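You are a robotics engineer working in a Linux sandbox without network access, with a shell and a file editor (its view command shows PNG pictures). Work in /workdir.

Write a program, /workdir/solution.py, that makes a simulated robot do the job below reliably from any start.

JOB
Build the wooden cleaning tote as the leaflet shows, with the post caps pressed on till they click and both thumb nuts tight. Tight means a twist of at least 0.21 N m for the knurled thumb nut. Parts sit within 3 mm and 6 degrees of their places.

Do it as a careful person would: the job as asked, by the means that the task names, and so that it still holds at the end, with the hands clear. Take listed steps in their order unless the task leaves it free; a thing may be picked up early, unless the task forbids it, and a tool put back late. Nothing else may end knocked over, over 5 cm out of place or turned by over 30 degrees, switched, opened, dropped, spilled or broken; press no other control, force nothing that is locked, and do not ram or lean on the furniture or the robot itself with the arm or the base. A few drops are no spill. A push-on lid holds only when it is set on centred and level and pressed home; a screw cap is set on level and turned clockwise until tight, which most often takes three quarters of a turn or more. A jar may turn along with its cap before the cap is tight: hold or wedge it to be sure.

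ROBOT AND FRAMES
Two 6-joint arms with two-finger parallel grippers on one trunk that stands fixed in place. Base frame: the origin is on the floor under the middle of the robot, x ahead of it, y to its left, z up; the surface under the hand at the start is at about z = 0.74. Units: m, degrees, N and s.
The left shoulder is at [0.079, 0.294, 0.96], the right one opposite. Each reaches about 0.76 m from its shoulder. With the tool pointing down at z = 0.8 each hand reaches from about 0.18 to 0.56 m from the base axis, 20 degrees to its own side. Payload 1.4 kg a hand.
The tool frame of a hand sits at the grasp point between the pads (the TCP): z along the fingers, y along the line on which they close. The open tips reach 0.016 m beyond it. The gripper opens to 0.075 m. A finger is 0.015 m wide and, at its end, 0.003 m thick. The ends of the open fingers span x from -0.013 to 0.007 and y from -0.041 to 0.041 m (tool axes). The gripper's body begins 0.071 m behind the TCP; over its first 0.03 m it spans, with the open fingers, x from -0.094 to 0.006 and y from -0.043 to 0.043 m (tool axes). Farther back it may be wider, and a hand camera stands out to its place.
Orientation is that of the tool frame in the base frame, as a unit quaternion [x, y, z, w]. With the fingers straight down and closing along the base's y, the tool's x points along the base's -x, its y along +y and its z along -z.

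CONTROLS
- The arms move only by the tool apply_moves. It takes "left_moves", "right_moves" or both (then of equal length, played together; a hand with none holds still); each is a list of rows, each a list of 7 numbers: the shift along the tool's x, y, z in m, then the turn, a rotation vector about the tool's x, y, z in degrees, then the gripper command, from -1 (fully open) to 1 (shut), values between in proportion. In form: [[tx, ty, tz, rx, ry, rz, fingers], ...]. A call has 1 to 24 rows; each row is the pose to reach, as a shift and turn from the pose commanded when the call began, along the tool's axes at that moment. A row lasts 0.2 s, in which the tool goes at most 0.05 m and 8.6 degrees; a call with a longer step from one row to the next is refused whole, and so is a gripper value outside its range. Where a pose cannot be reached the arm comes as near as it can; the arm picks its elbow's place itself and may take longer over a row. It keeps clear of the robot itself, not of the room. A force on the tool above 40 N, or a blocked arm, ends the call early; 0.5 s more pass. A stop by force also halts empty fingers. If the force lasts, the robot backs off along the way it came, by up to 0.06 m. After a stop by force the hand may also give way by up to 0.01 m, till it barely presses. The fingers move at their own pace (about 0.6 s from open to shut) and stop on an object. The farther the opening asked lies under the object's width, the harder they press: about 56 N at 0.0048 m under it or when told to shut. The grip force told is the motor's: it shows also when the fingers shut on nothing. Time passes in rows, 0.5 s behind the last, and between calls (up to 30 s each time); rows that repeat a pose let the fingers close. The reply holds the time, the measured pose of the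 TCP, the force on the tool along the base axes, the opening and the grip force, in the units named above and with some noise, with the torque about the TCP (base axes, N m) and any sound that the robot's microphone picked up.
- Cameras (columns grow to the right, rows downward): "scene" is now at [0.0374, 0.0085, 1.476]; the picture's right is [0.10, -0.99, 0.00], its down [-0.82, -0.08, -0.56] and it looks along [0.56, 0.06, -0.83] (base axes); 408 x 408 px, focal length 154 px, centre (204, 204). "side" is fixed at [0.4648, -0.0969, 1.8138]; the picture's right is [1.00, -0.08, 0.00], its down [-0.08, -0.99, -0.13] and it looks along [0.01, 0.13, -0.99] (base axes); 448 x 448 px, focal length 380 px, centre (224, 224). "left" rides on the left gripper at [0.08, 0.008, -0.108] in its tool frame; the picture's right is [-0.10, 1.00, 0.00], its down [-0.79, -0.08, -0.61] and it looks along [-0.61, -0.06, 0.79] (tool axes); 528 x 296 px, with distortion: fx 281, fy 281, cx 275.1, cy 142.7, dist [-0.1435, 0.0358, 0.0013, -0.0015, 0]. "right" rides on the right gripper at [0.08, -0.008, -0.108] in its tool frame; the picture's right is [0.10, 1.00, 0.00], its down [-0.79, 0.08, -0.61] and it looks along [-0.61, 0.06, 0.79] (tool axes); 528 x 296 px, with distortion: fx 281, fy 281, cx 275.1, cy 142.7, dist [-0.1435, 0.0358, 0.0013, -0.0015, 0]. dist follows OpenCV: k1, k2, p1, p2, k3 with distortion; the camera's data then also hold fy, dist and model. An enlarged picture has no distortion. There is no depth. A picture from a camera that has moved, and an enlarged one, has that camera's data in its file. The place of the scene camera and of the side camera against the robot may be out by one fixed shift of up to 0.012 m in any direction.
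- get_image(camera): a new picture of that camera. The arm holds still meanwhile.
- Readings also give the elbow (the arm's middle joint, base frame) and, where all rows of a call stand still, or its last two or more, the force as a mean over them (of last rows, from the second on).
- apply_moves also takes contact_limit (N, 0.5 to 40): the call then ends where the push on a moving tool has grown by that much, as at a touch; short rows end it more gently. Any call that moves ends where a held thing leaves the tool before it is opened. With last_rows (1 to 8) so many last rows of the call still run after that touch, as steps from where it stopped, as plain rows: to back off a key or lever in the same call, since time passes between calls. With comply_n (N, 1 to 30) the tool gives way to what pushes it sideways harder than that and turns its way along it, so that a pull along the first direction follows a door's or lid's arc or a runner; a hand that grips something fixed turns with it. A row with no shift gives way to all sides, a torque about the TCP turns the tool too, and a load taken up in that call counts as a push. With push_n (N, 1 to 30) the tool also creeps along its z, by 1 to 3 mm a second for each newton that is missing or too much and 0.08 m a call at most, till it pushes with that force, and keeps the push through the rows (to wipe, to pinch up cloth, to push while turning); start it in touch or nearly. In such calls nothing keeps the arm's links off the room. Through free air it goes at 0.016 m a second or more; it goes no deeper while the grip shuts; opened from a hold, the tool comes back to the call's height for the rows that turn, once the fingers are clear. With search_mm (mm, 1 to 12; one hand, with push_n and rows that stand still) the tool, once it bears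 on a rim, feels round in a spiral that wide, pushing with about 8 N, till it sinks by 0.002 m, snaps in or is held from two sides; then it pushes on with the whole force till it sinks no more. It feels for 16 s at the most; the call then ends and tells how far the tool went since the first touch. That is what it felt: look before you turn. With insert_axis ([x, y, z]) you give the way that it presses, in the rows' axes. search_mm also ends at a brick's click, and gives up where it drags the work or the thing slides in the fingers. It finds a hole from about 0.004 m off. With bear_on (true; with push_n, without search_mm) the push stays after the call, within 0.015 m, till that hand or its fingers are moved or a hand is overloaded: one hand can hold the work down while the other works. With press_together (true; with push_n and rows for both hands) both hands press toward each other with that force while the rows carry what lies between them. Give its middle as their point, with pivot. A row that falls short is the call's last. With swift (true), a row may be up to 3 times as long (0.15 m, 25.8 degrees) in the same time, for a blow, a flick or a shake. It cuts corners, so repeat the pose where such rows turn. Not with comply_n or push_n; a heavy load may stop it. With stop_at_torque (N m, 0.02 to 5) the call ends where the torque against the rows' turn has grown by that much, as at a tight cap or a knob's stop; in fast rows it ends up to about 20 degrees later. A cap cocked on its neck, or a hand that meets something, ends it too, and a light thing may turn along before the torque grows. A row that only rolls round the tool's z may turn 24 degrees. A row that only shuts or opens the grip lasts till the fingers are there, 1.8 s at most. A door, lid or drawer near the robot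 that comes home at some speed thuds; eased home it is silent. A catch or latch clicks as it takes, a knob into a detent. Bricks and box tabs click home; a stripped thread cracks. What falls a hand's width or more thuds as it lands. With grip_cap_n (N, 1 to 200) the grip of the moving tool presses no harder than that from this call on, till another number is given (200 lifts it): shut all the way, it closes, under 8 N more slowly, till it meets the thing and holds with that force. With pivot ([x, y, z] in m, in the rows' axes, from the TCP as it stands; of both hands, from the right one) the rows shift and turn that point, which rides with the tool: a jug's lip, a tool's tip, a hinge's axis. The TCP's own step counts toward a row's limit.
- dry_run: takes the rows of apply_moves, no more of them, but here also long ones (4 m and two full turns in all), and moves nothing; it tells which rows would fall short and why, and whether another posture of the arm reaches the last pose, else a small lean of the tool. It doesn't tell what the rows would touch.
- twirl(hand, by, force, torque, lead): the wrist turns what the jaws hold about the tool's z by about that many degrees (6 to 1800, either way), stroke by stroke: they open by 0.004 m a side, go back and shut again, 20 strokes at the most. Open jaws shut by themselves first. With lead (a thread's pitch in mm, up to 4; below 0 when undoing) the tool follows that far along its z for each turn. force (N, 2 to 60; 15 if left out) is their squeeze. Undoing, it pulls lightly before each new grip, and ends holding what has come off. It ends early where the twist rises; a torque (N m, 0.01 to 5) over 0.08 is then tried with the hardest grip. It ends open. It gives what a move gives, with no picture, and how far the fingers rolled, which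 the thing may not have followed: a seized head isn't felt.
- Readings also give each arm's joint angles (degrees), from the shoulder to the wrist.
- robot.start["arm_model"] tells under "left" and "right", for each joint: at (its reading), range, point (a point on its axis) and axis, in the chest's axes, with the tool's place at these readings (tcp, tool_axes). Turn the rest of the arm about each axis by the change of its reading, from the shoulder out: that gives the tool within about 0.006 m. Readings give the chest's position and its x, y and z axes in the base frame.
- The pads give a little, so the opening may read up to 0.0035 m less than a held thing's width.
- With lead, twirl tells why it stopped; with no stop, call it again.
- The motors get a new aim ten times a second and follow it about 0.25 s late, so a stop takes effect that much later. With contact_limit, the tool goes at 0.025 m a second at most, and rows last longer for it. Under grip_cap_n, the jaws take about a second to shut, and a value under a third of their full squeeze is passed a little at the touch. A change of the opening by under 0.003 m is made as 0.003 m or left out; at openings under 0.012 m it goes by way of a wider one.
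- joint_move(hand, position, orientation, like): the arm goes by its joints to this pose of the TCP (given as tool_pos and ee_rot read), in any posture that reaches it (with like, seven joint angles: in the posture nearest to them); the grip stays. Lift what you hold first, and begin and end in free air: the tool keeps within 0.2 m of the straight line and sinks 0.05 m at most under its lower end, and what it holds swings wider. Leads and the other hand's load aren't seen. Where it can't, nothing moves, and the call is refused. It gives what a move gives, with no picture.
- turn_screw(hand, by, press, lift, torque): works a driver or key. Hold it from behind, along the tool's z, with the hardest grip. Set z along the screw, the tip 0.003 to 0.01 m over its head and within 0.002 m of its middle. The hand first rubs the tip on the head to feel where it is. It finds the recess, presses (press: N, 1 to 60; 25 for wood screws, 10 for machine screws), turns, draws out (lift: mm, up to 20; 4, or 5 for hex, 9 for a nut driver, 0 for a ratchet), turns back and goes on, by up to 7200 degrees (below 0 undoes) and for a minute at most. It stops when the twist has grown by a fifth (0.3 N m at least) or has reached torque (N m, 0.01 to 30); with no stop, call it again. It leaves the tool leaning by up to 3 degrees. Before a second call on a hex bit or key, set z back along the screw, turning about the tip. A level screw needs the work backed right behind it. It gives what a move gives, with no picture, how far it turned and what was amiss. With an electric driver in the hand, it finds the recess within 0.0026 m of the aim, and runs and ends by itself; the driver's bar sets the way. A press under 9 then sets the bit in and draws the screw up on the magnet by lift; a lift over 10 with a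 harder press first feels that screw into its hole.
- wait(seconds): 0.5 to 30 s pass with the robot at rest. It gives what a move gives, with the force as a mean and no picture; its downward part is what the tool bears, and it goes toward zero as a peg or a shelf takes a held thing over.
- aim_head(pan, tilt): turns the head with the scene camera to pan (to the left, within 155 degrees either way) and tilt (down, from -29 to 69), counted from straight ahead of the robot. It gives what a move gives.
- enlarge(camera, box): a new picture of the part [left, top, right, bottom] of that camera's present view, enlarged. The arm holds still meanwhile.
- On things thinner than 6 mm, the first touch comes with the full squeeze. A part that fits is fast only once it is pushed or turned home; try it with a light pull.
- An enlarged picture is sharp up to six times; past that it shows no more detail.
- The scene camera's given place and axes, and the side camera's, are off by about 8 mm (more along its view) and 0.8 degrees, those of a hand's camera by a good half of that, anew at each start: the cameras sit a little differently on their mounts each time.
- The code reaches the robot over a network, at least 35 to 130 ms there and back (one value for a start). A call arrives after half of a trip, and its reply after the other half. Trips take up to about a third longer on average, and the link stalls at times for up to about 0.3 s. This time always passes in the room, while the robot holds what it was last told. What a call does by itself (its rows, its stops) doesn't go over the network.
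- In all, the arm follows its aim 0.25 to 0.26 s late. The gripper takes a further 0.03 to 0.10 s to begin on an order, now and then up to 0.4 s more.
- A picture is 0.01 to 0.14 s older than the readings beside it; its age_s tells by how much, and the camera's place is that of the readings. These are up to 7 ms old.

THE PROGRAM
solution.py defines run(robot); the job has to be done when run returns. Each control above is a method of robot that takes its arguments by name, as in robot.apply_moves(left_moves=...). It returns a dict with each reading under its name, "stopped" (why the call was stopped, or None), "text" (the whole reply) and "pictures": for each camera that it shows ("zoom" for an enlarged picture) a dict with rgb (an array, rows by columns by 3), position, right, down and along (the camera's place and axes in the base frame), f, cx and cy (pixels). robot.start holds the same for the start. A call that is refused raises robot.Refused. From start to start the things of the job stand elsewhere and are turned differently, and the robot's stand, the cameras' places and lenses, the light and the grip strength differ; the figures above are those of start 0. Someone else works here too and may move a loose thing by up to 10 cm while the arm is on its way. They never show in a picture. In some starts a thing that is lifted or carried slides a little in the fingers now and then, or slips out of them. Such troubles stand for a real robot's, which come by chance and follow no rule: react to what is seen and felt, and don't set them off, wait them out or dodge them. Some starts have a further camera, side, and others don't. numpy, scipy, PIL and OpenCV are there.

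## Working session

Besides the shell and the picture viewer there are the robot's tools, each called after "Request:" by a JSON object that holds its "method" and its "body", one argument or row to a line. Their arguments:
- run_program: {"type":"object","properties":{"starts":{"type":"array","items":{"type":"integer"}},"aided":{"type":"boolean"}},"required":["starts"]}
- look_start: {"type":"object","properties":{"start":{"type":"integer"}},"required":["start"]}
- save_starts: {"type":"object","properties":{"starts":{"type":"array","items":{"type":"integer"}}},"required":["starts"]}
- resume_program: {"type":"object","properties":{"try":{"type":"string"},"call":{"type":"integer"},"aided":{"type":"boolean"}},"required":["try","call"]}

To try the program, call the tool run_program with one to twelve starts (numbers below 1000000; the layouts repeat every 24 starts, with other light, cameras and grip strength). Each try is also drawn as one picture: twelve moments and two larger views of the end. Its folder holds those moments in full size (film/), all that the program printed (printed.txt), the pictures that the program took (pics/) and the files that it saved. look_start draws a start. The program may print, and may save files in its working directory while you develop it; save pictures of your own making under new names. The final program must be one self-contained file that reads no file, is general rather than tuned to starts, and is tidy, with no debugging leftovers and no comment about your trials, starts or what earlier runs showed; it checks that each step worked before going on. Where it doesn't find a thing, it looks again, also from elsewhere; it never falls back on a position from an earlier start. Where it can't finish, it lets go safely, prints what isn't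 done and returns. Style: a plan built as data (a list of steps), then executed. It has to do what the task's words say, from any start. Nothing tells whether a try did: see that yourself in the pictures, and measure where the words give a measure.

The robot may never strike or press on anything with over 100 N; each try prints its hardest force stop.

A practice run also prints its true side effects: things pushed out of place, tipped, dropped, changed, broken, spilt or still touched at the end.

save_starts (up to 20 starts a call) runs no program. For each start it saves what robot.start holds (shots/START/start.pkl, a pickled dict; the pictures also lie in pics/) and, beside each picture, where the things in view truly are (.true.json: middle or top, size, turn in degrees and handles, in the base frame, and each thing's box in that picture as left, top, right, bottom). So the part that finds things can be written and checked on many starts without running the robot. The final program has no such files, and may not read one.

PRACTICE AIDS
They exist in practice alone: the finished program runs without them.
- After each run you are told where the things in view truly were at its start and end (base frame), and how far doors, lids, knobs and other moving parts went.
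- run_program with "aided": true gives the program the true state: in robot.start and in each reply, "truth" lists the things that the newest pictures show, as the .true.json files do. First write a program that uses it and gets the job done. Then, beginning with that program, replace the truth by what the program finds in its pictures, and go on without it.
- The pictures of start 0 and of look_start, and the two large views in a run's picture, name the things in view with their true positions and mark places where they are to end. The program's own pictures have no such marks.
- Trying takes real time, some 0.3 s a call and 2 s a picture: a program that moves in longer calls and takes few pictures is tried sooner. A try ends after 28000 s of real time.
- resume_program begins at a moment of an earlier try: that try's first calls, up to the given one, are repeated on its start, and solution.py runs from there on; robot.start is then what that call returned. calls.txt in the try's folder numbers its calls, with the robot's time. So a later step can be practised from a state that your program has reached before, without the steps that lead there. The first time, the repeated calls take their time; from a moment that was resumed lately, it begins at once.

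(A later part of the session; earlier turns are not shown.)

```bash
cd /workdir && cat src/70_job*
```

```text
# ------------------------------------------------------------------ skills

PAD = np.array([[0, 0, 8 * MM]])
HOVER = 0.045
SLOTS = [Seat("slot", "panel", None, T, fixture="rack") for T in RACK_SEATS]
SEATED = spread((0.6, 0.6, 4), (0.7, 0.7, 2))
IN_SLOT = spread((10, 1, 0.5), (3, 0.5, 1.5))
IN_GRIP, FROM_SLOT = spread((1.5, 0.3, 1.5), (0.7, 2, 0.7)), spread((1.2, 0.3, 0.6), (0.7, 0.4, 0.7))
LOOK_AROUND = [(x, y) for y in (0.09, 0.27, 0.45) for x in (0.25, 0.48)]


class Job:
    """The skills that the steps of the plan call for."""

    def __init__(self, robot):
        self.robot, self.world = robot, World()
        self.arms = [Arm(robot, self.world, side) for side in SIDES]
        self.planner = Planner(self.world, self.arms)
        self.rack_home, self.tries = None, 0

    def use(self, arm):
        """Parks every arm but one."""
        for other in self.arms:
            if other is not arm:
                other.park()

    def holder(self):
        return next((arm for arm in self.arms if arm.load()), None)

    # -- looking

    def survey(self):
        """Checks what is known and looks for what is not, with the head's camera."""
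        world, lens = self.world, self.robot.start["pictures"]["scene"]
        self.use(None)
        if world.head is None:
            self.robot.aim_head(pan=0, tilt=61)
        boxes = [np.add((u, v, u, v), (-0.235, -0.235, 0.235, 0.235)) * lens["f"] + lens["cx"]
                 for v in (-0.17, 0.15) for u in (-0.6, -0.2, 0.2, 0.6)]
        data = stitch([self.robot.enlarge(camera="scene", box=[round(v) for v in box])["pictures"]["zoom"]
                       for box in boxes])
        world.head = world.head or Camera(world.belief, world.floor, camera_pose(data), spread((6, 6, 9), 0.6))
        picture = Picture(data, world.head)
        if world.table_edges is None:
            world.map_table(picture)
        for thing in world.children(world.table):
            world.track(picture, thing)
        world.find_lost(picture)
        for panel in world.children(world.rack) if world.rack.known() else ():
            world.observe(picture, panel)
        if not world.base.known():
            raise Trouble("the base is not to be seen")

    def calibrate(self):
        """Each hand's camera looks at its fingers, and at the base from postures that differ widely."""
        base = self.world.base
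        for arm in self.arms:
            self.use(arm)
            views, costs = self.planner.views(arm, base.world()[:3, 3] + 0.04 * UP)
            postures, apart = backward(arm.side, views), np.full(len(views), 1.5)
            for k in range(5):
                best = np.argmax(apart - 0.3 * costs)
                apart = np.minimum(apart, norm(postures - postures[best]))
                arm.travel(views[best])
                if k == 0:
                    arm.find_fingers()
                if not self.world.track(arm.look(), base) and not base.known():
                    raise Trouble("the base is not where it was")

    def look_around(self):
        """Searches the table with the hands' cameras while anything is missing."""
        for arm, (x, y) in itertools.product(sorted(self.arms, key=lambda arm: arm.parked), LOOK_AROUND):
            if not self.world.missing():
                return
            views, costs = self.planner.views(arm, np.array([x, y * SIDES[arm.side], TABLE_Z]))
            if len(views):
                self.use(arm)
                arm.travel(views[np.argmin(costs + RANDOM.random(len(costs)))])
                lost = self.world.missing()
                self.world.find_lost(arm.look())
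                for thing in lost:
                    if thing.known() and not any(self.world.track(arm.look(), thing)
                                                 for _ in self.side_views(arm, thing) if thing.known()):
                        thing.parent = None

    def inspect(self, arm, thing):
        """Makes sure of a thing under the hand, and of its neighbours."""
        world, place = self.world, thing.world()[:3, 3]
        picture = arm.look()
        root = thing if thing.parent is world.table else thing.parent
        near = [t for t in world.children(world.table) if t.kind != "leaflet" and t is not root
                and norm(t.world()[:3, 3] - place) < 0.1 + t.shape.ball()[1]]
        if False in [world.track(picture, t) for t in [root] + near]:
            raise Trouble("something has been moved")
        if thing.kind in HANDLING:
            picture = arm.look(place, thing.shape.ball()[1] + 0.02)
            if not world.observe(picture, thing, slacks=[IN_SLOT] if root is world.rack else []):
                raise Trouble(f"the {thing.kind} cannot be made out")

    def check_load(self, arm, picture=None):
        """Measures how the part sits in the fingers."""
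        part = arm.load()
        if not arm.holds(HANDLING[part.kind].width):
            raise Trouble(f"the {part.kind} is not in the fingers")
        picture = picture or arm.look(part.world()[:3, 3], part.shape.ball()[1] + 0.01)
        axes = adjoint(inverse(part.T))
        creep, slide, knock = [axes @ spread((across, 0.1, along), (deg / 10, deg, deg / 10)) @ axes.T
                               for across, along, deg in ((0.3, 0.3, 0.3), (0.8, 5, 2), (6, 7, 12))]
        slide += spread((0, 0, 3), 0)
        part.loosen(creep)
        tiers = [[slide], [knock]] if part.kind == "panel" else [[slide, knock]]
        if all(self.world.observe(picture, part, slacks=slacks) is False for slacks in tiers):
            raise Trouble(f"the {part.kind} cannot be made out in the fingers")

    def side_views(self, arm, part):
        """Takes the hand's camera to places that see a part from its side, the nearest first."""
        views, costs = self.planner.views(arm, part.world()[:3, 3])
        eyes = apply(inverse(part.world()), (views @ arm.mount)[:, :3, 3])
        costs += norm(backward(arm.side, views) - arm.tool.q) - 8 * np.minimum(np.abs(eyes[:, 1]) / norm(eyes), 0.55)
        for _ in range(min(3, len(views))):
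            best = costs.argmin()
            costs += 3 * (norm(eyes - eyes[best]) < 0.15)
            arm.travel(views[best])
            yield

    def check_seat(self, arm, part, above=0.0):
        """Makes sure that a part sits in its seat; if not, it counts as loose or as lost."""
        world, expected, found = self.world, part.T, False
        for _ in itertools.chain([] if part.kind == "panel" else [None], self.side_views(arm, part)):
            picture = arm.look(part.world()[:3, 3], part.shape.ball()[1] + 0.05)
            slacks = [spread((1, 1, HANDLING[part.kind].release / MM / 2), 2)]
            if world.observe(picture, part.parent, True) and world.observe(picture, part, slacks=slacks):
                off = part.T[:3, 3] - part.seat[:3, 3]
                if norm(off[:2]) < 3 * MM and -2.5 * MM < off[2] < above + 2.5 * MM:
                    return
                found = off[2] > 0
                if not found:
                    part.attach(part.parent, expected, SEATED)
        part.attach(world.table if found else None, inverse(world.table.world()) @ part.world(), spread(1.5, 2))
        raise Trouble(f"the {part.kind} is not in its seat")

    # -- taking and setting down

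    def seize(self, arm, thing, grasp, opening, colour=None):
        """Goes to a thing, looks at it and shuts the fingers on it."""
        self.use(arm)
        arm.opening = opening
        planned = thing.world() @ grasp
        arm.travel(raised(planned, HOVER))
        self.inspect(arm, thing)
        T = thing.world() @ grasp
        if colour not in (None, thing.colour):
            raise Trouble(f"the {thing.kind} is not {colour}")
        if norm(T[:3, 3] - planned[:3, 3]) > 0.012 or norm(to_twist(inverse(T) @ planned)[3:]) > 10 * DEG:
            raise Trouble(f"the {thing.kind} stands otherwise than was thought")
        arm.settle(raised(T, HOVER - 5 * MM), PAD, 2.5 * MM, 6 * MM)
        arm.glide(raised(T, 1.5 * MM), GENTLE)
        if not arm.settle(T, PAD, 1.2 * MM, 1.2 * MM, 5) and norm(arm.miss(T, PAD)).max() > 5 * MM:
            raise Trouble(f"the fingers do not get to the {thing.kind}")
        arm.grip(0)

    def take(self, carry, colour=None):
        arm, part, way = carry.arm, carry.thing, HANDLING[carry.thing.kind]
        self.seize(arm, part, carry.grasp, way.opening, colour)
        picture, doubt = arm.look(part.world()[:3, 3], part.shape.ball()[1] + 0.01), IN_GRIP
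        if part.parent is self.world.rack and self.world.observe(picture, self.world.rack, True):
            doubt = FROM_SLOT
        off = to_twist(inverse(arm.tool.world()) @ part.world() @ carry.grasp) * (1, 0, 1, 0, 1, 0)
        part.attach(arm.tool, from_twist(off) @ inverse(carry.hold), doubt)
        self.tries = 0
        self.check_load(arm, picture)
        arm.rise(max(way.lift, way.entry) + 5 * MM)
        self.check_load(arm)

    def let_go(self, arm, opening):
        arm.grip(opening)
        arm.rise(HOVER + 5 * MM)

    def put_down(self, arm, spot):
        """Stands the held part on a free spot of the table."""
        part = arm.load()
        way = HANDLING[part.kind]
        arm.travel(raised(spot, way.lift) @ inverse(part.T))
        self.check_load(arm)
        T, foot = spot @ inverse(part.T), apply(part.T, part.shape.bounds()[0][None] * UP)
        arm.glide(raised(T, 8 * MM))
        arm.settle(raised(T, 6 * MM), np.vstack([PAD, foot]), 2 * MM, 3 * MM, 3)
        arm.follow([raised(arm.command, -arm.miss(T, foot)[0, 2] - 4 * MM)], GENTLE)
        self.world.set_down(part, part.world(), KINDS[part.kind].rests[0], 2, 3)
        self.let_go(arm, way.opening)
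        if not self.world.track(arm.look(spot[:3, 3], part.shape.ball()[1] + 0.025), part):
            raise Trouble(f"the {part.kind} did not stay where it was set down")

    def empty_hand(self, seat=None):
        """A held panel goes back into the rack, any other part onto the table."""
        arm = self.holder()
        if arm and arm.load().kind == "panel":
            taken = [panel.seat for panel in self.world.children(self.world.rack)]
            slots = [slot for slot in SLOTS if not any(T is slot.T for T in taken)]
            holds = inverse(arm.load().T)[None]
            Shelving(self, arm, min(slots, key=lambda slot: self.planner.placings(arm, slot, holds)[0][0])).run()
        elif arm:
            self.use(arm)
            self.put_down(arm, self.planner.ferry(arm.load(), seat, arm)[1])

    def move_aside(self, part, seat=None):
        carry, spot = self.planner.ferry(part, seat)
        self.take(carry)
        self.put_down(carry.arm, spot)

    def haul(self, fixture, haul, opening, handle=None):
        """Clears the way for the base or the rack and moves it."""
        arm = haul.arm
        self.planner.reserved.append(outline(fixture.shape, haul.path))
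        try:
            self.empty_hand()
            for part in haul.blockers:
                self.move_aside(part)
        finally:
            self.planner.reserved.pop()
        self.seize(arm, handle or fixture, inverse(handle.T) @ haul.grasp if handle else haul.grasp, opening)
        self.drag(arm, fixture, haul.path[1:])
        self.let_go(arm, opening)
        self.world.set_down(fixture, fixture.world(), fixture.rest, 3, 2)
        if not self.world.track(arm.look(), fixture):
            fixture.parent = None
            raise Trouble(f"the {fixture.kind} is not where it was set down")

    def drag(self, arm, fixture, path):
        """Leads a gripped fixture through some poses, watching it: it trails the hand and may turn in the fingers."""
        world, start = self.world, arm.tool.world()
        lead = raised(start, 4 * MM if fixture is world.base else 0)
        arm.settle(lead, PAD, 4 * MM, 1.5 * MM, 5)
        attitude, sag, level = inverse(planar(start)) @ start, arm.command @ inverse(arm.aim(lead)), lead[2, 3]
        for goal in path:
            for _ in range(4):
                grasp = inverse(planar(fixture.world())) @ planar(arm.tool.world())
                lead = raised(planar(goal) @ inverse(planar(fixture.world())) @ lead, level - arm.tool.world()[2, 3])
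                if np.isinf(arm.space().reach(lead)) or norm(lead[:3, 3] - arm.tool.world()[:3, 3]) > 0.09:
                    raise Trouble(f"the {fixture.kind} has to be gripped anew")
                arm.follow([sag @ arm.aim(lead)], STEADY)
                world.set_down(fixture, planar(arm.tool.world()) @ inverse(grasp), fixture.rest, 4, 3)
                fixture.loosen(spread(1.5, 1))
                if world.track(arm.look(), fixture) is False:
                    raise Trouble(f"the {fixture.kind} does not come along")
                if norm(outline(fixture.shape, fixture.world()) - outline(fixture.shape, goal)).max() < 0.015:
                    break
            else:
                raise Trouble(f"the {fixture.kind} sticks")
        arm.glide(planar(arm.tool.world()) @ attitude, GENTLE)

    def draw_rack_near(self):
        if not self.world.rack.known():
            raise Trouble("the rack is not to be seen")
        if self.rack_home is None:
            self.rack_home = self.world.rack.world()
            self.planner.reserved = [footprint(self.world.rack)]
        haul, handle = self.planner.rack_haul()
        if haul:
            self.haul(self.world.rack, haul, HANDLING["panel"].opening, handle)

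    def put_rack_back(self):
        def astray():
            off = inverse(self.rack_home) @ self.world.rack.world()
            return norm(off[:2, 3]) > 0.036 or abs(wrap(heading(off), np.pi)) > 15 * DEG

        if astray():
            self.haul(self.world.rack, self.planner.rack_return(self.rack_home), RAIL_OPENING)
        if astray():
            raise Trouble("the rack is not back in its place")

    def bring_base(self, seats):
        filled = [part.seat for part in self.world.children(self.world.base)]
        haul = self.planner.base_haul([seat for seat in seats if not any(T is seat.T for T in filled)])
        if haul:
            self.haul(self.world.base, haul, PILLAR_OPENING)

    # -- putting in

    def fetch(self, seat):
        """Takes a part for a seat, by way of a free spot if no arm can bring one straight there."""
        def choice():
            parts = sorted(self.planner.loose(seat.kind, seat.colour), key=lambda t: norm(t.world()[:3, 3] - place))
            if not parts:
                for part in self.planner.loose(seat.kind):
                    part.colour = None
                raise Trouble(f"no {seat.name} is to be seen")
            stuck = norm(parts[0].world()[:2, 3] - place[:2]) < 0.01
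            return self.planner.carry(seat, parts[:1] if stuck else parts), parts[0]

        if all(np.isinf(self.planner.seat_costs(arm, seat)).all() for arm in self.arms):
            self.bring_base(SEATS)
        place = (self.world.base.world() @ seat.T)[:3, 3]
        carry, nearest = choice()
        if seat.kind != "panel" and carry.cost > 3.5 + self.planner.whim:
            self.move_aside(nearest, seat)
            carry = choice()[0]
        if np.isinf(carry.cost):
            raise Trouble(f"no {seat.kind} can be brought to its place")
        self.take(carry, seat.colour)

    def install(self, seat):
        """Puts a part in; one that has twice not gone in is set down and gripped anew."""
        arm = self.holder()
        if arm and (self.tries >= 2 or np.isinf(self.planner.placings(arm, seat, inverse(arm.load().T)[None])[0][0])):
            self.empty_hand(seat)
        if not self.holder():
            self.fetch(seat)
        self.tries += 1
        INSERTIONS.get(seat.kind, Insertion)(self, self.holder(), seat).run()

    def tighten(self, seat):
        if not any(part.seat is seat.T for part in self.world.children(self.world.base)):
            self.install(seat)
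        Tightening(self, seat).run()

    # -- after trouble

    def back_off(self):
        """Lifts the hands clear; a part that is well in the fingers stays there."""
        for arm in self.arms:
            if not arm.parked:
                part = arm.load()
                if part and not arm.holds(HANDLING[part.kind].width):
                    part.parent = None
                if arm.opening == 0 and not arm.load():
                    arm.grip(arm.gap() + 0.016)
                arm.rise(np.clip(TABLE_Z + 0.24 - arm.tool.world()[2, 3], 0, 0.15))

    def recover(self):
        """Backs off and finds again whatever has gone missing."""
        self.back_off()
        if self.world.missing():
            self.survey()
            self.look_around()

    def give_up(self):
        self.back_off()
        self.empty_hand()
        self.use(None)
```

```bash
cd /workdir && cat src/75_insert* src/80_plan*
```

```text
class Insertion:
    """Puts the part that an arm holds into its seat."""

    DOUBT = SEATED

    def __init__(self, job, arm, seat):
        self.job, self.world, self.arm, self.seat = job, job.world, arm, seat
        self.part, self.way = arm.load(), HANDLING[seat.kind]
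        self.fixture, self.entry = job.world.all(seat.fixture)[0], self.way.entry
        self.turn = job.planner.placings(arm, seat, inverse(self.part.T)[None], self.part)[1][0]
        low, high = self.part.shape.bounds()
        self.feet = np.array([(x * (high[0] - high[1]), 0, low[2]) for x in (-1, 1)])
        self.sag = np.eye(4)

    def goal(self, height, offset=np.eye(4)):
        """The tool's pose with the part at a height over its seat."""
        return self.fixture.world() @ self.seat.T @ raised(offset, height) @ self.turn @ inverse(self.part.T)

    def command(self, height, offset=np.eye(4)):
        return self.sag @ self.arm.aim(self.goal(height, offset))

    def points(self):
        return apply(self.part.T, self.feet)

    def height(self):
        return self.arm.miss(self.goal(0), self.points())[:, 2].mean()

    def sight(self):
        """Measures the part against its fixture in one enlarged picture."""
        world, arm = self.world, self.arm
        picture = arm.look(apply(self.part.world(), self.feet).mean(0), self.part.shape.ball()[1] + 0.03)
        self.job.check_load(arm, picture)
        self.fixture.loosen(resting_spread(self.fixture.T, 0.3, 0.1))
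        if not world.track(picture, self.fixture):
            raise Trouble(f"the {self.fixture.kind} cannot be made out")

    def approach(self):
        arm, height = self.arm, self.entry + 0.025
        self.job.use(arm)
        space = arm.space()
        offsets = min(self.seat.ways_in, key=lambda way: space.effort(np.array([self.goal(height, T) for T in way])).sum())
        arm.travel(self.goal(height, offsets[0]))
        self.fixture.loosen(resting_spread(self.fixture.T, 0.7, 0.5))
        if not self.world.track(arm.look(), self.fixture):
            raise Trouble(f"the {self.fixture.kind} is not where it was")
        self.sight()
        for offset in [*offsets, np.eye(4)]:
            height = max(height - 0.009, self.entry + 8 * MM)
            arm.glide(self.goal(height, offset), GENTLE)
            arm.settle(self.goal(height, offset), self.points(), 1.2 * MM, 3 * MM, 4)

    def line_up(self):
        """Holds the part just over its opening, and notes how far the command has to lead for that."""
        self.sight()
        self.arm.settle(self.goal(self.entry + 4 * MM), self.points(), 0.6 * MM, 1.5 * MM)
        self.sag = self.arm.command @ inverse(self.arm.aim(self.goal(self.height())))

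    def wiggle(self, radius):
        """Offsets that lead round a circle and twist to and fro."""
        angles = np.linspace(0, 2 * np.pi, 12, endpoint=False)
        twist = min(radius / self.part.shape.bounds()[1][0], 3 * DEG)
        return [*(shift(radius * np.cos(angles), radius * np.sin(angles)) @ turn("z", twist * np.sin(2 * angles)))]

    def lower(self, floor, stalls):
        """Lowers the part to a height under a light push, wiggling it wherever it sticks."""
        aimed, stalled = self.height(), 0
        while self.height() > floor + 1.5 * MM and stalled <= stalls:
            before = self.height()
            guided = not stalled and before < self.entry - 4 * MM
            target = min(before - 8 * MM, max(before - 0.017, floor - 5 * MM) if guided else np.inf)
            offsets = self.wiggle((0.4 + 0.8 * stalled) * MM) if stalled else []
            self.arm.send([self.command(h) for h in np.linspace(aimed, target, 4)[1:]]
                          + [self.command(target, offset) for offset in offsets + [np.eye(4)]])
            aimed, stalled = target, 0 if self.height() < before - 3.5 * MM else stalled + 1
            if offsets:
                self.fixture.loosen(resting_spread(self.fixture.T, 0.8, 0.5))
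        return self.height() <= floor + 1.5 * MM

    def lowest(self):
        """How far down the hand takes the part."""
        return 0

    def put_in(self):
        """One attempt from just over the opening; True if the part can be let go."""
        if self.lower(self.entry - 7 * MM, 3):
            self.lower(self.lowest(), 2)
        return self.height() < self.way.release + 3 * MM

    def ease_off(self):
        self.arm.follow([self.command(self.height() - MM)], GENTLE)

    def hand_over(self, height=0.0):
        """From now on the part belongs to its fixture."""
        self.part.seat = self.seat.T
        self.part.attach(self.fixture, self.seat.T @ raised(self.turn, height), self.DOUBT)

    def run(self):
        self.approach()
        for _ in range(2):
            self.line_up()
            if self.put_in():
                return self.finish()
            self.arm.follow([self.command(self.entry + 9 * MM)], GENTLE)
        raise Trouble(f"the {self.seat.kind} does not go in")

    def finish(self):
        self.ease_off()
        self.hand_over()
        self.job.let_go(self.arm, self.way.width + 0.016)
        self.verify()

    def verify(self):
        self.job.check_seat(self.arm, self.part)


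class PanelInsertion(Insertion):
    """Where the hand has no room to go along, a panel slides the rest of the way by itself."""

    def lowest(self):
        heights = np.arange(self.way.release, -MM, -2 * MM)
        space = Space(self.world, self.arm.tool, self.way.width + 0.016, but=[self.part])
        room = space.room(backward(self.arm.side, np.array([self.goal(h) for h in heights])))[0]
        return max(heights[room < 8 * MM], default=5 * MM)


class Shelving(Insertion):
    """Stands a panel in a slot of the rack."""

    DOUBT = spread((3, 1, 0.3), (2, 0.3, 1))

    def __init__(self, job, arm, seat):
        super().__init__(job, arm, seat)
        self.entry = 0.02

    def approach(self):
        self.job.use(self.arm)
        self.arm.travel(self.goal(self.way.lift + 0.01))
        self.sight()
        for height in (0.06, self.entry + 0.012):
            self.arm.glide(self.goal(height), GENTLE)
            self.arm.settle(self.goal(height), self.points(), 1.5 * MM, 3 * MM, 4)

    def put_in(self):
        self.lower(3 * MM, 3)
        return self.height() < 0.013

    def verify(self):
        self.job.inspect(self.arm, self.part)


class CapInsertion(Insertion):
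    """A cap is pressed, harder step by step, till it is heard to snap home."""

    def put_in(self):
        arm = self.arm
        arm.snapped = False
        self.lower(1.5 * MM, 1)
        for _ in range(12):
            if arm.snapped or arm.reply[arm.side + "_ft_force"][2] > 22 or self.height() < -4 * MM:
                break
            arm.send([raised(arm.command, -3 * MM)] * 2)
        return arm.snapped and self.height() < 4 * MM

    def verify(self):
        """The snap has told."""


class NutInsertion(Insertion):
    """A nut is set on its stud and given a first turn under a light push."""

    def __init__(self, job, arm, seat):
        super().__init__(job, arm, seat)
        stroke = job.planner.stroke(arm, seat, inverse(self.part.T))
        if len(stroke) < SHORTEST_STROKE:
            raise Trouble("the wrist has no room to turn the nut")
        self.turn, self.stroke = stroke[0], inverse(stroke[0]) @ stroke

    def put_in(self):
        return self.lower(self.entry - 2.7 * MM, 2)

    def finish(self):
        height = self.height()
        self.arm.send([self.command(height - 6 * MM, T) for T in self.stroke])
        self.arm.follow([self.command(height - MM, self.stroke[-1])], GENTLE)
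        self.hand_over(height)
        self.arm.grip(self.way.opening)


class Tightening:
    """Runs a started nut down its stud by strokes of the wrist, till it takes the twist."""

    PITCH, STOP, PROOF = 1.25 * MM, 0.3, 0.42

    def __init__(self, job, seat):
        self.job, self.world, self.seat, self.way = job, job.world, seat, HANDLING["nut"]
        self.nut = next(part for part in self.world.children(self.world.base) if part.seat is seat.T)
        options = [(arm, T, job.planner.stroke(arm, seat, T)) for arm in job.arms for T in self.way.holds[:2]]
        self.arm, self.hold, self.stroke = max(
            options, key=lambda option: len(option[2]) - 6 * option[0].parked - 16 * tilt_cost(option[1][None])[0])
        if len(self.stroke) < SHORTEST_STROKE:
            raise Trouble("the wrist has no room to turn the nut")
        self.sag = np.eye(4)

    def height(self):
        return self.nut.T[2, 3] - self.seat.T[2, 3]

    def goal(self, offset, lift=0.0):
        return self.world.base.world() @ self.seat.T @ raised(offset, self.height() + lift) @ self.hold

    def commands(self, offsets, lift):
        return [self.sag @ self.arm.aim(self.goal(T, lift)) for T in offsets]

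    def angle(self):
        """How far the hand has come in its stroke."""
        return (0.3 - heading(self.arm.tool.world() @ inverse(self.goal(self.stroke[0])))) % (2 * np.pi) - 0.3

    def sight(self):
        world, picture = self.world, self.arm.look(self.nut.world()[:3, 3], 0.05)
        world.base.loosen(resting_spread(world.base.T, 1, 1))
        self.nut.loosen(spread((0, 0, 0.5), 0))
        if not world.track(picture, world.base):
            raise Trouble("the base cannot be made out")
        if not world.observe(picture, self.nut, slacks=[spread((0, 0, 3), 0)]):
            self.arm.rise(HOVER)
            self.job.check_seat(self.arm, self.nut, self.way.entry)
            raise Trouble("the nut is hard to make out")

    def approach(self):
        arm = self.arm
        self.job.use(arm)
        arm.opening = self.way.opening
        if norm(arm.miss(self.goal(self.stroke[0]), PAD)).max() < 0.02:
            arm.rise(0.025)
        arm.travel(self.goal(self.stroke[0], 0.026))
        self.world.track(arm.look(), self.world.base)
        self.sight()
        arm.settle(self.goal(self.stroke[0], 0.022), PAD, 2 * MM, 4 * MM)
        arm.glide(self.goal(self.stroke[0], MM), GENTLE)

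    def prove(self):
        """Turns on by small steps; True once the nut is felt to bear plainly more than the twist that is asked."""
        first = self.angle()
        for angle in np.arange(first, min(first + 60 * DEG, (len(self.stroke) - 1) * STROKE_STEP), 1.5 * DEG):
            self.arm.send(self.commands([self.stroke[0] @ turn("z", -angle - 1.5 * DEG)] * 3, -3 * MM))
            if self.arm.twist() > self.PROOF:
                return True
        return False

    def turn_once(self):
        """Grips the nut, turns it as far as the wrist goes and comes back open; True if it is tight."""
        arm, start = self.arm, self.goal(self.stroke[0])
        arm.settle(start, PAD, MM, 1.5 * MM, 3)
        self.sag = arm.command @ inverse(arm.aim(start))
        arm.grip(0)
        if not arm.holds(self.way.width):
            raise Trouble("the nut is not in the fingers")
        tight = arm.send(self.commands(self.stroke, -3 * MM), self.STOP) and self.height() < 3 * MM and self.prove()
        reached = self.stroke[0] @ turn("z", -self.angle())
        arm.send(self.commands([reached], 0))
        arm.grip(self.way.opening)
        if not tight:
            arm.send(self.commands(self.stroke[max(0, int(self.angle() / STROKE_STEP))::-1], MM))
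        return tight

    def run(self):
        self.approach()
        heights, patience = [self.height()], int(3 * 2 * np.pi / (len(self.stroke) * STROKE_STEP))
        while not self.turn_once():
            self.sight()
            heights.append(self.height())
            if len(heights) > patience and heights[-patience - 1] - heights[-1] < 0.8 * self.PITCH:
                raise Trouble("the nut does not run down its stud")
        self.arm.rise(HOVER)


INSERTIONS = {"panel": PanelInsertion, "cap": CapInsertion, "nut": NutInsertion}


# -------------------------------------------------------------------- plan

def place(x, y, z, yaw=0):
    return shift(x * MM, y * MM, z * MM) @ turn("z", yaw * DEG)


BETWEEN_PILLARS = [[place(0, y, 0, yaw), place(0, 0, 0, yaw)] for y in (-45, 45) for yaw in (-25, 25)]
BESIDE_STUDS = [[place(0, y, 0)] for y in (-45, 45)]
POSTS = [Seat(f"corner post {k + 1}", "post", None, place(x, y, 50)) for k, (x, y) in enumerate(CORNERS)]
DIVIDER = Seat("yellow divider", "panel", "yellow", place(0, 0, 52, 90), BETWEEN_PILLARS)
SIDE_PANELS = [Seat(f"white side panel {k + 1}", "panel", "white", place(x / 2, y, 52), [[place(x / 8, 0, 0)]])
               for k, (x, y) in enumerate(CORNERS)]
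END_PANELS = [Seat(f"blue end panel {k + 1}", "panel", "blue", place(x, 0, 52, 90)) for k, x in enumerate((110, -110))]
CAPS = [Seat(f"post cap {k + 1}", "cap", None, place(x, y, 101)) for k, (x, y) in enumerate(CORNERS)]
BAR = Seat("handle bar", "bar", None, place(0, 0, 172, 90), BESIDE_STUDS)
NUTS = [Seat(f"thumb nut {k + 1}", "nut", None, place(x, y, 188)) for k, (x, y) in enumerate(MIDDLES)]
SEATS = [*POSTS, DIVIDER, *SIDE_PANELS, *END_PANELS, *CAPS, BAR, *NUTS]

Step = namedtuple("Step", "name skill arguments")
PLAN = [
    Step("survey the table", Job.survey, ()),
    Step("calibrate the arms", Job.calibrate, ()),
    Step("look for hidden parts", Job.look_around, ()),
    Step("draw the rack within reach", Job.draw_rack_near, ()),
    Step("set the base within reach", Job.bring_base, (SEATS,)),
    *[Step("put in the " + seat.name, Job.install, (seat,)) for seat in SEATS if seat.kind != "nut"],
    *[Step("screw on the " + seat.name, Job.tighten, (seat,)) for seat in NUTS],
    Step("put the rack back", Job.put_rack_back, ()),
    Step("take the hands clear", Job.use, (None,)),
]
ATTEMPTS = 12


def attempt(job, step, attempts):
    """Tries a step until it has worked, recovering from each trouble."""
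    for count in range(attempts):
        try:
            job.planner.whim = 0.4 * max(0, count - 2)
            if count:
                job.recover()
            step.skill(job, *step.arguments)
            return True
        except (Trouble, job.robot.Refused) as trouble:
            print(f"{step.name}: {trouble}")
    return False


def run(robot, plan=PLAN):
    job = Job(robot)
    for index, step in enumerate(plan):
        if not attempt(job, step, ATTEMPTS):
            attempt(job, Step("let go", Job.give_up, ()), 2)
            print("Not done:", "; ".join(step.name for step in plan[index:]))
            return
    print("The tote is built.")
```

Request:
{"method": "run_program", "body": {
  "starts": [0,2,4,6,9,11],
  "aided": true
}}

```text
start 0: the program ran to its end; ended at 1876 s after 1134 calls; force stops 0; side effects: none; picture: runs/022_start0/film.png
truly, at the start (base frame, m): tote base middle [0.555, 0.201, 0.834], turned 174.0 degrees; grooved post middle [0.477, -0.415, 0.78], turned -153.0 degrees; grooved post middle [0.426, 0.074, 0.78], turned 12.0 degrees; grooved post middle [0.38, -0.198, 0.78], turned 14.0 degrees; grooved post middle [0.405, -0.099, 0.78], turned -70.0 degrees; tote panel middle [0.352, 0.427, 0.783], turned -106.0 degrees; tote panel middle [0.417, 0.408, 0.783], turned -106.0 degrees; tote panel middle [0.45, 0.399, 0.783], turned -106.0 degrees; tote panel middle [0.548, 0.37, 0.783], turned -106.0 degrees; tote panel middle [0.385, 0.418, 0.783], turned -106.0 degrees; tote panel middle [0.515, 0.38, 0.783], turned -106.0 degrees; tote panel middle [0.482, 0.389, 0.783], turned -106.0 degrees; handle bar middle [0.354, 0.063, 0.747], turned -12.0 degrees; post cap middle [0.572, -0.044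, 0.751], turned -98.0 degrees; post cap middle [0.323, -0.157, 0.751], turned 132.0 degrees; post cap middle [0.522, 0.03, 0.751], turned -33.0 degrees
truly, at the end (base frame, m): tote base middle [0.383, 0.15, 0.834], turned -96.0 degrees; grooved post middle [0.426, 0.035, 0.79], turned -96.0 degrees; grooved post middle [0.34, 0.265, 0.79], turned 83.0 degrees; grooved post middle [0.317, 0.047, 0.79], turned -5.0 degrees; grooved post middle [0.449, 0.254, 0.79], turned -5.0 degrees; tote panel middle [0.334, 0.21, 0.792], turned -96.0 degrees; tote panel middle [0.323, 0.101, 0.792], turned 84.0 degrees; tote panel middle [0.443, 0.199, 0.792], turned -96.0 degrees; tote panel middle [0.432, 0.09, 0.792], turned 84.0 degrees; tote panel middle [0.395, 0.26, 0.792], turned 174.0 degrees; tote panel middle [0.372, 0.041, 0.792], turned 174.0 degrees; tote panel middle [0.382, 0.15, 0.792], turned 174.0 degrees; handle bar middle [0.382, 0.151, 0.912], turned 84.0 degrees; post cap middle [0.426, 0.035, 0.841], turned -92.0 degrees; post cap middle [0.34, 0.265, 0.841], turned 108.0 degrees; post cap middle [0.449, 0.254, 0.841], turned -116.0 degrees

start 2: the program ran to its end; ended at 1461 s after 925 calls; force stops 0; side effects: none; picture: runs/022_start2/film.png
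truly, at the start (base frame, m): tote base middle [0.399, -0.01, 0.834], turned 89.0 degrees; grooved post middle [0.323, -0.423, 0.78], turned -146.0 degrees; grooved post middle [0.384, -0.198, 0.78], turned 112.0 degrees; grooved post middle [0.253, -0.213, 0.78], turned 57.0 degrees; grooved post middle [0.354, -0.252, 0.78], turned 90.0 degrees; tote panel middle [0.33, 0.225, 0.783], turned -90.0 degrees; tote panel middle [0.398, 0.225, 0.783], turned -90.0 degrees; tote panel middle [0.432, 0.225, 0.783], turned -90.0 degrees; tote panel middle [0.534, 0.224, 0.783], turned -90.0 degrees; tote panel middle [0.364, 0.225, 0.783], turned -90.0 degrees; tote panel middle [0.5, 0.225, 0.783], turned -90.0 degrees; tote panel middle [0.466, 0.225, 0.783], turned -90.0 degrees; handle bar middle [0.626, -0.034, 0.747], turned -83.0 degrees; post cap middle [0.546, -0.406, 0.751], turned 32.0 degrees; post cap middle [0.252, -0.323, 0.751], turned 106.0 degrees; post cap middle [0.555, -0.295, 0.751], turned -140.0 degrees
truly, at the end (base frame, m): tote base middle [0.325, 0.003, 0.834], turned 89.0 degrees; grooved post middle [0.273, 0.114, 0.79], turned 177.0 degrees; grooved post middle [0.378, -0.108, 0.79], turned 89.0 degrees; grooved post middle [0.268, -0.106, 0.79], turned 88.0 degrees; grooved post middle [0.383, 0.111, 0.79], turned -1.0 degrees; tote panel middle [0.382, 0.056, 0.792], turned -91.0 degrees; tote panel middle [0.269, -0.051, 0.792], turned 89.0 degrees; tote panel middle [0.379, -0.053, 0.792], turned -91.0 degrees; tote panel middle [0.271, 0.059, 0.792], turned 89.0 degrees; tote panel middle [0.324, -0.107, 0.792], turned -1.0 degrees; tote panel middle [0.327, 0.112, 0.792], turned 179.0 degrees; tote panel middle [0.325, 0.003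, 0.792], turned -1.0 degrees; handle bar middle [0.325, 0.003, 0.912], turned -91.0 degrees; post cap middle [0.273, 0.114, 0.841], turned 105.0 degrees; post cap middle [0.383, 0.111, 0.841], turned 134.0 degrees; post cap middle [0.268, -0.106, 0.841], turned 84.0 degrees

start 4: the program ran to its end; ended at 1480 s after 980 calls; force stops 11, the hardest at 48 N; side effects: wc handle is still touched; wc nut0 is still touched; picture: runs/022_start4/film.png
truly, at the start (base frame, m): tote base middle [0.54, -0.034, 0.834], turned -88.0 degrees; grooved post middle [0.658, 0.041, 0.78], turned -107.0 degrees; grooved post middle [0.458, -0.302, 0.78], turned 176.0 degrees; grooved post middle [0.39, -0.103, 0.78], turned -78.0 degrees; grooved post middle [0.488, -0.384, 0.78], turned -35.0 degrees; tote panel middle [0.449, 0.269, 0.783], turned -79.0 degrees; tote panel middle [0.516, 0.282, 0.783], turned -79.0 degrees; tote panel middle [0.549, 0.289, 0.783], turned -79.0 degrees; tote panel middle [0.649, 0.308, 0.783], turned -79.0 degrees; tote panel middle [0.483, 0.275, 0.783], turned -79.0 degrees; tote panel middle [0.616, 0.302, 0.783], turned -79.0 degrees; tote panel middle [0.583, 0.295, 0.783], turned -79.0 degrees; handle bar middle [0.396, -0.229, 0.747], turned 91.0 degrees; post cap middle [0.579, -0.433, 0.751], turned -68.0 degrees; post cap middle [0.341, -0.11, 0.751], turned 133.0 degrees; post cap middle [0.341, -0.323, 0.751], turned -89.0 degrees
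truly, at the end (base frame, m): tote base middle [0.448, -0.128, 0.835], turned 114.0 degrees; grooved post middle [0.442, -0.251, 0.79], turned -155.0 degrees; grooved post middle [0.353, -0.05, 0.79], turned 25.0 degrees; grooved post middle [0.454, -0.005, 0.79], turned 24.0 degrees; grooved post middle [0.543, -0.206, 0.79], turned -157.0 degrees; tote panel middle [0.42, -0.201, 0.792], turned 114.0 degrees; tote panel middle [0.375, -0.1, 0.792], turned 114.0 degrees; tote panel middle [0.476, -0.055, 0.792], turned 114.0 degrees; tote panel middle [0.521, -0.156, 0.792], turned -66.0 degrees; tote panel middle [0.404, -0.027, 0.792], turned -156.0 degrees; tote panel middle [0.493, -0.228, 0.792], turned -156.0 degrees; tote panel middle [0.448, -0.128, 0.792], turned -156.0 degrees; handle bar middle [0.449, -0.128, 0.912], turned -66.0 degrees; post cap middle [0.543, -0.206, 0.842], turned -166.0 degrees; post cap middle [0.443, -0.251, 0.841], turned -9.0 degrees; post cap middle [0.454, -0.005, 0.842], turned 84.0 degrees

start 6: the program ran to its end; ended at 1767 s after 1056 calls; force stops 0; side effects: none; picture: runs/022_start6/film.png
truly, at the start (base frame, m): tote base middle [0.411, 0.065, 0.834], turned 91.0 degrees; grooved post middle [0.24, -0.094, 0.78], turned 67.0 degrees; grooved post middle [0.397, -0.15, 0.78], turned -76.0 degrees; grooved post middle [0.48, -0.214, 0.78], turned 70.0 degrees; grooved post middle [0.264, -0.146, 0.78], turned -64.0 degrees; tote panel middle [0.302, 0.358, 0.783], turned -100.0 degrees; tote panel middle [0.369, 0.346, 0.783], turned -100.0 degrees; tote panel middle [0.402, 0.34, 0.783], turned -100.0 degrees; tote panel middle [0.503, 0.323, 0.783], turned -100.0 degrees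; tote panel middle [0.335, 0.352, 0.783], turned -100.0 degrees; tote panel middle [0.469, 0.329, 0.783], turned -100.0 degrees; tote panel middle [0.436, 0.335, 0.783], turned -100.0 degrees; handle bar middle [0.259, 0.051, 0.747], turned -21.0 degrees; post cap middle [0.187, -0.088, 0.751], turned -24.0 degrees; post cap middle [0.494, -0.405, 0.751], turned -136.0 degrees; post cap middle [0.43, -0.21, 0.751], turned 166.0 degrees
truly, at the end (base frame, m): tote base middle [0.395, 0.119, 0.834], turned 76.0 degrees; grooved post middle [0.316, 0.025, 0.79], turned 75.0 degrees; grooved post middle [0.475, 0.212, 0.79], turned -13.0 degrees; grooved post middle [0.369, 0.239, 0.79], turned 165.0 degrees; grooved post middle [0.422, -0.002, 0.79], turned -14.0 degrees; tote panel middle [0.356, 0.185, 0.792], turned -104.0 degrees; tote panel middle [0.463, 0.159, 0.792], turned -104.0 degrees; tote panel middle [0.329, 0.079, 0.792], turned 76.0 degrees; tote panel middle [0.435, 0.051, 0.792], turned 76.0 degrees; tote panel middle [0.422, 0.225, 0.792], turned 166.0 degrees; tote panel middle [0.369, 0.011, 0.792], turned 166.0 degrees; tote panel middle [0.396, 0.118, 0.792], turned 166.0 degrees; handle bar middle [0.395, 0.118, 0.912], turned 76.0 degrees; post cap middle [0.475, 0.212, 0.841], turned 30.0 degrees; post cap middle [0.315, 0.025, 0.841], turned -89.0 degrees; post cap middle [0.422, -0.002, 0.841], turned -43.0 degrees

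start 9: the program ran to its end; ended at 577 s after 384 calls; force stops 0; side effects: none; picture: runs/022_start9/film.png
truly, at the start (base frame, m): tote base middle [0.396, 0.187, 0.834], turned 3.0 degrees; grooved post middle [0.212, -0.213, 0.78], turned 172.0 degrees; grooved post middle [0.184, 0.056, 0.78], turned 6.0 degrees; grooved post middle [0.242, -0.026, 0.78], turned -144.0 degrees; grooved post middle [0.438, 0.071, 0.78], turned 2.0 degrees; tote panel middle [0.188, 0.426, 0.783], turned -89.0 degrees; tote panel middle [0.256, 0.426, 0.783], turned -89.0 degrees; tote panel middle [0.29, 0.427, 0.783], turned -89.0 degrees; tote panel middle [0.392, 0.428, 0.783], turned -89.0 degrees; tote panel middle [0.222, 0.426, 0.783], turned -89.0 degrees; tote panel middle [0.358, 0.428, 0.783], turned -89.0 degrees; tote panel middle [0.324, 0.427, 0.783], turned -89.0 degrees; handle bar middle [0.244, 0.314, 0.747], turned 88.0 degrees; post cap middle [0.359, 0.016, 0.751], turned 119.0 degrees; post cap middle [0.363, -0.096, 0.751], turned -28.0 degrees; post cap middle [0.366, -0.203, 0.751], turned -124.0 degrees
truly, at the end (base frame, m): tote base middle [0.396, 0.187, 0.834], turned 3.0 degrees; grooved post middle [0.289, 0.127, 0.79], turned 92.0 degrees; grooved post middle [0.284, 0.237, 0.79], turned -87.0 degrees; grooved post middle [0.509, 0.137, 0.79], turned -88.0 degrees; grooved post middle [0.504, 0.247, 0.79], turned -177.0 degrees; tote panel middle [0.201, 0.425, 0.783], turned -88.0 degrees; tote panel middle [0.339, 0.24, 0.792], turned -178.0 degrees; tote panel middle [0.454, 0.134, 0.792], turned -177.0 degrees; tote panel middle [0.45, 0.244, 0.792], turned -177.0 degrees; tote panel middle [0.235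, 0.426, 0.783], turned -88.0 degrees; tote panel middle [0.37, 0.43, 0.783], turned -88.0 degrees; tote panel middle [0.396, 0.187, 0.792], turned 93.0 degrees; handle bar middle [0.244, 0.314, 0.747], turned 88.0 degrees; post cap middle [0.359, 0.016, 0.751], turned 119.0 degrees; post cap middle [0.363, -0.096, 0.751], turned -28.0 degrees; post cap middle [0.366, -0.203, 0.751], turned -124.0 degrees

start 11: the program ran to its end; ended at 1883 s after 1174 calls; force stops 0; side effects: none; picture: runs/022_start11/film.png
truly, at the start (base frame, m): tote base middle [0.468, 0.039, 0.834], turned 170.0 degrees; grooved post middle [0.196, -0.378, 0.752], turned 178.0 degrees; grooved post middle [0.201, -0.342, 0.78], turned -117.0 degrees; grooved post middle [0.269, 0.033, 0.78], turned 69.0 degrees; grooved post middle [0.471, -0.252, 0.78], turned 172.0 degrees; tote panel middle [0.33, 0.284, 0.783], turned -105.0 degrees; tote panel middle [0.395, 0.267, 0.783], turned -105.0 degrees; tote panel middle [0.428, 0.258, 0.783], turned -105.0 degrees; tote panel middle [0.527, 0.232, 0.783], turned -105.0 degrees; tote panel middle [0.362, 0.275, 0.783], turned -105.0 degrees; tote panel middle [0.494, 0.241, 0.783], turned -105.0 degrees; tote panel middle [0.461, 0.249, 0.783], turned -105.0 degrees; handle bar middle [0.218, -0.08, 0.747], turned 63.0 degrees; post cap middle [0.463, -0.2, 0.751], turned 115.0 degrees; post cap middle [0.217, -0.162, 0.751], turned -163.0 degrees; post cap middle [0.438, -0.389, 0.751], turned -97.0 degrees
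truly, at the end (base frame, m): tote base middle [0.393, 0.031, 0.834], turned -103.0 degrees; grooved post middle [0.422, -0.088, 0.79], turned 167.0 degrees; grooved post middle [0.314, -0.063, 0.79], turned -103.0 degrees; grooved post middle [0.365, 0.151, 0.79], turned 77.0 degrees; grooved post middle [0.472, 0.126, 0.79], turned 167.0 degrees; tote panel middle [0.434, -0.034, 0.792], turned 77.0 degrees; tote panel middle [0.327, -0.009, 0.792], turned -103.0 degrees; tote panel middle [0.352, 0.097, 0.792], turned 77.0 degrees; tote panel middle [0.459, 0.072, 0.792], turned 77.0 degrees; tote panel middle [0.368, -0.075, 0.792], turned 167.0 degrees; tote panel middle [0.419, 0.139, 0.792], turned -13.0 degrees; tote panel middle [0.393, 0.031, 0.792], turned 167.0 degrees; handle bar middle [0.393, 0.031, 0.912], turned -103.0 degrees; post cap middle [0.472, 0.126, 0.841], turned 17.0 degrees; post cap middle [0.365, 0.151, 0.841], turned 3.0 degrees; post cap middle [0.422, -0.089, 0.841], turned -34.0 degrees
```

```bash
cd /workdir && cat sm.sh sh.sh && ./sm.sh 022
```

```text
#!/bin/bash
# summary of a run: sm.sh NNN
for d in /workdir/runs/$1_start*; do echo "== ${d##*/} $(grep END $d/out.txt | tail -1)"; grep "PRINT\|CRASH\|left the tool\|heard: [^s]" $d/out.txt | grep -v "REPLY.*torque grew" | cut -c1-130 | sed 's/  */ /g' | awk '{k=$0; sub(/^[^]]*\]/,"",k); if(k!=p) print; p=k}' | head -${2:-14}; done
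#!/bin/bash
# sh.sh RUN START pattern before after [nth]
f=/workdir/runs/$1_start$2/out.txt; n=$(grep -n "$3" $f | sed -n "${6:-1}p" | cut -d: -f1); sed -n "$((n-$4>0?n-$4:1)),$((n+$5))p" $f | sed 's/  */ /g; s/ M \[.*//; s/ tilt 0$//; s/\[ /[/g; s/ ([0-9.]*)$//' | cut -c1-150
== 022_start0 [1134 1876] END real 2129 cpu 200
[ 470 732] PRINT put in the white side panel 4: the panel does not go in
[1134 1876] PRINT The tote is built.
== 022_start11 [1174 1883] END real 2141 cpu 202
[ 264 424] PRINT put in the corner post 4: something has been moved
[1174 1883] PRINT The tote is built.
== 022_start2 [ 925 1461] END real 1771 cpu 181
[ 925 1461] PRINT The tote is built.
== 022_start4 [ 980 1480] END real 1874 cpu 201
[ 76 130] PRINT draw the rack within reach: the rack does not come along
[ 951 1418] PRINT screw on the thumb nut 2: the nut does not go in
[ 954 1420] PRINT screw on the thumb nut 2: the base is not where it was
[ 956 1428] PRINT screw on the thumb nut 2: the arm was stopped in row 24 (right hand): the force on the tool passed its limit at 
[ 958 1432] PRINT screw on the thumb nut 2: the arm was stopped in row 7 (right hand): the force on the tool passed its limit at 4
[ 966 1448] PRINT screw on the thumb nut 2: the arm was stopped in row 8 (right hand): the force on the tool passed its limit at 4
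[ 976 1470] PRINT let go: the arm was stopped in row 8 (right hand): the force on the tool passed its limit at 43 N (the readings 
[ 980 1480] PRINT let go: something holds the hand back
[ 980 1480] PRINT Not done: screw on the thumb nut 2; put the rack back; take the hands clear
== 022_start6 [1056 1766] END real 2033 cpu 222
[ 578 882] PRINT put in the post cap 3: the cap cannot be made out
[ 596 933] PRINT put in the post cap 3: something has been moved
[ 755 1184] REPLY apply_moves stopped in row 6 (left hand): the held thing left the tool; the commanded pose is now the measured o
[ 755 1184] PRINT screw on the thumb nut 1: the arm was stopped in row 6 (left hand): the held thing left the tool; the commanded 
[1056 1766] PRINT The tote is built.
== 022_start9 [ 384  577] END real 699 cpu 97
[ 371 560] PRINT put in the white side panel 4: no panel can be brought to its place
[ 384 577] PRINT Not done: put in the white side panel 4; put in the blue end panel 1; put in the blue end panel 2; put in the po
```

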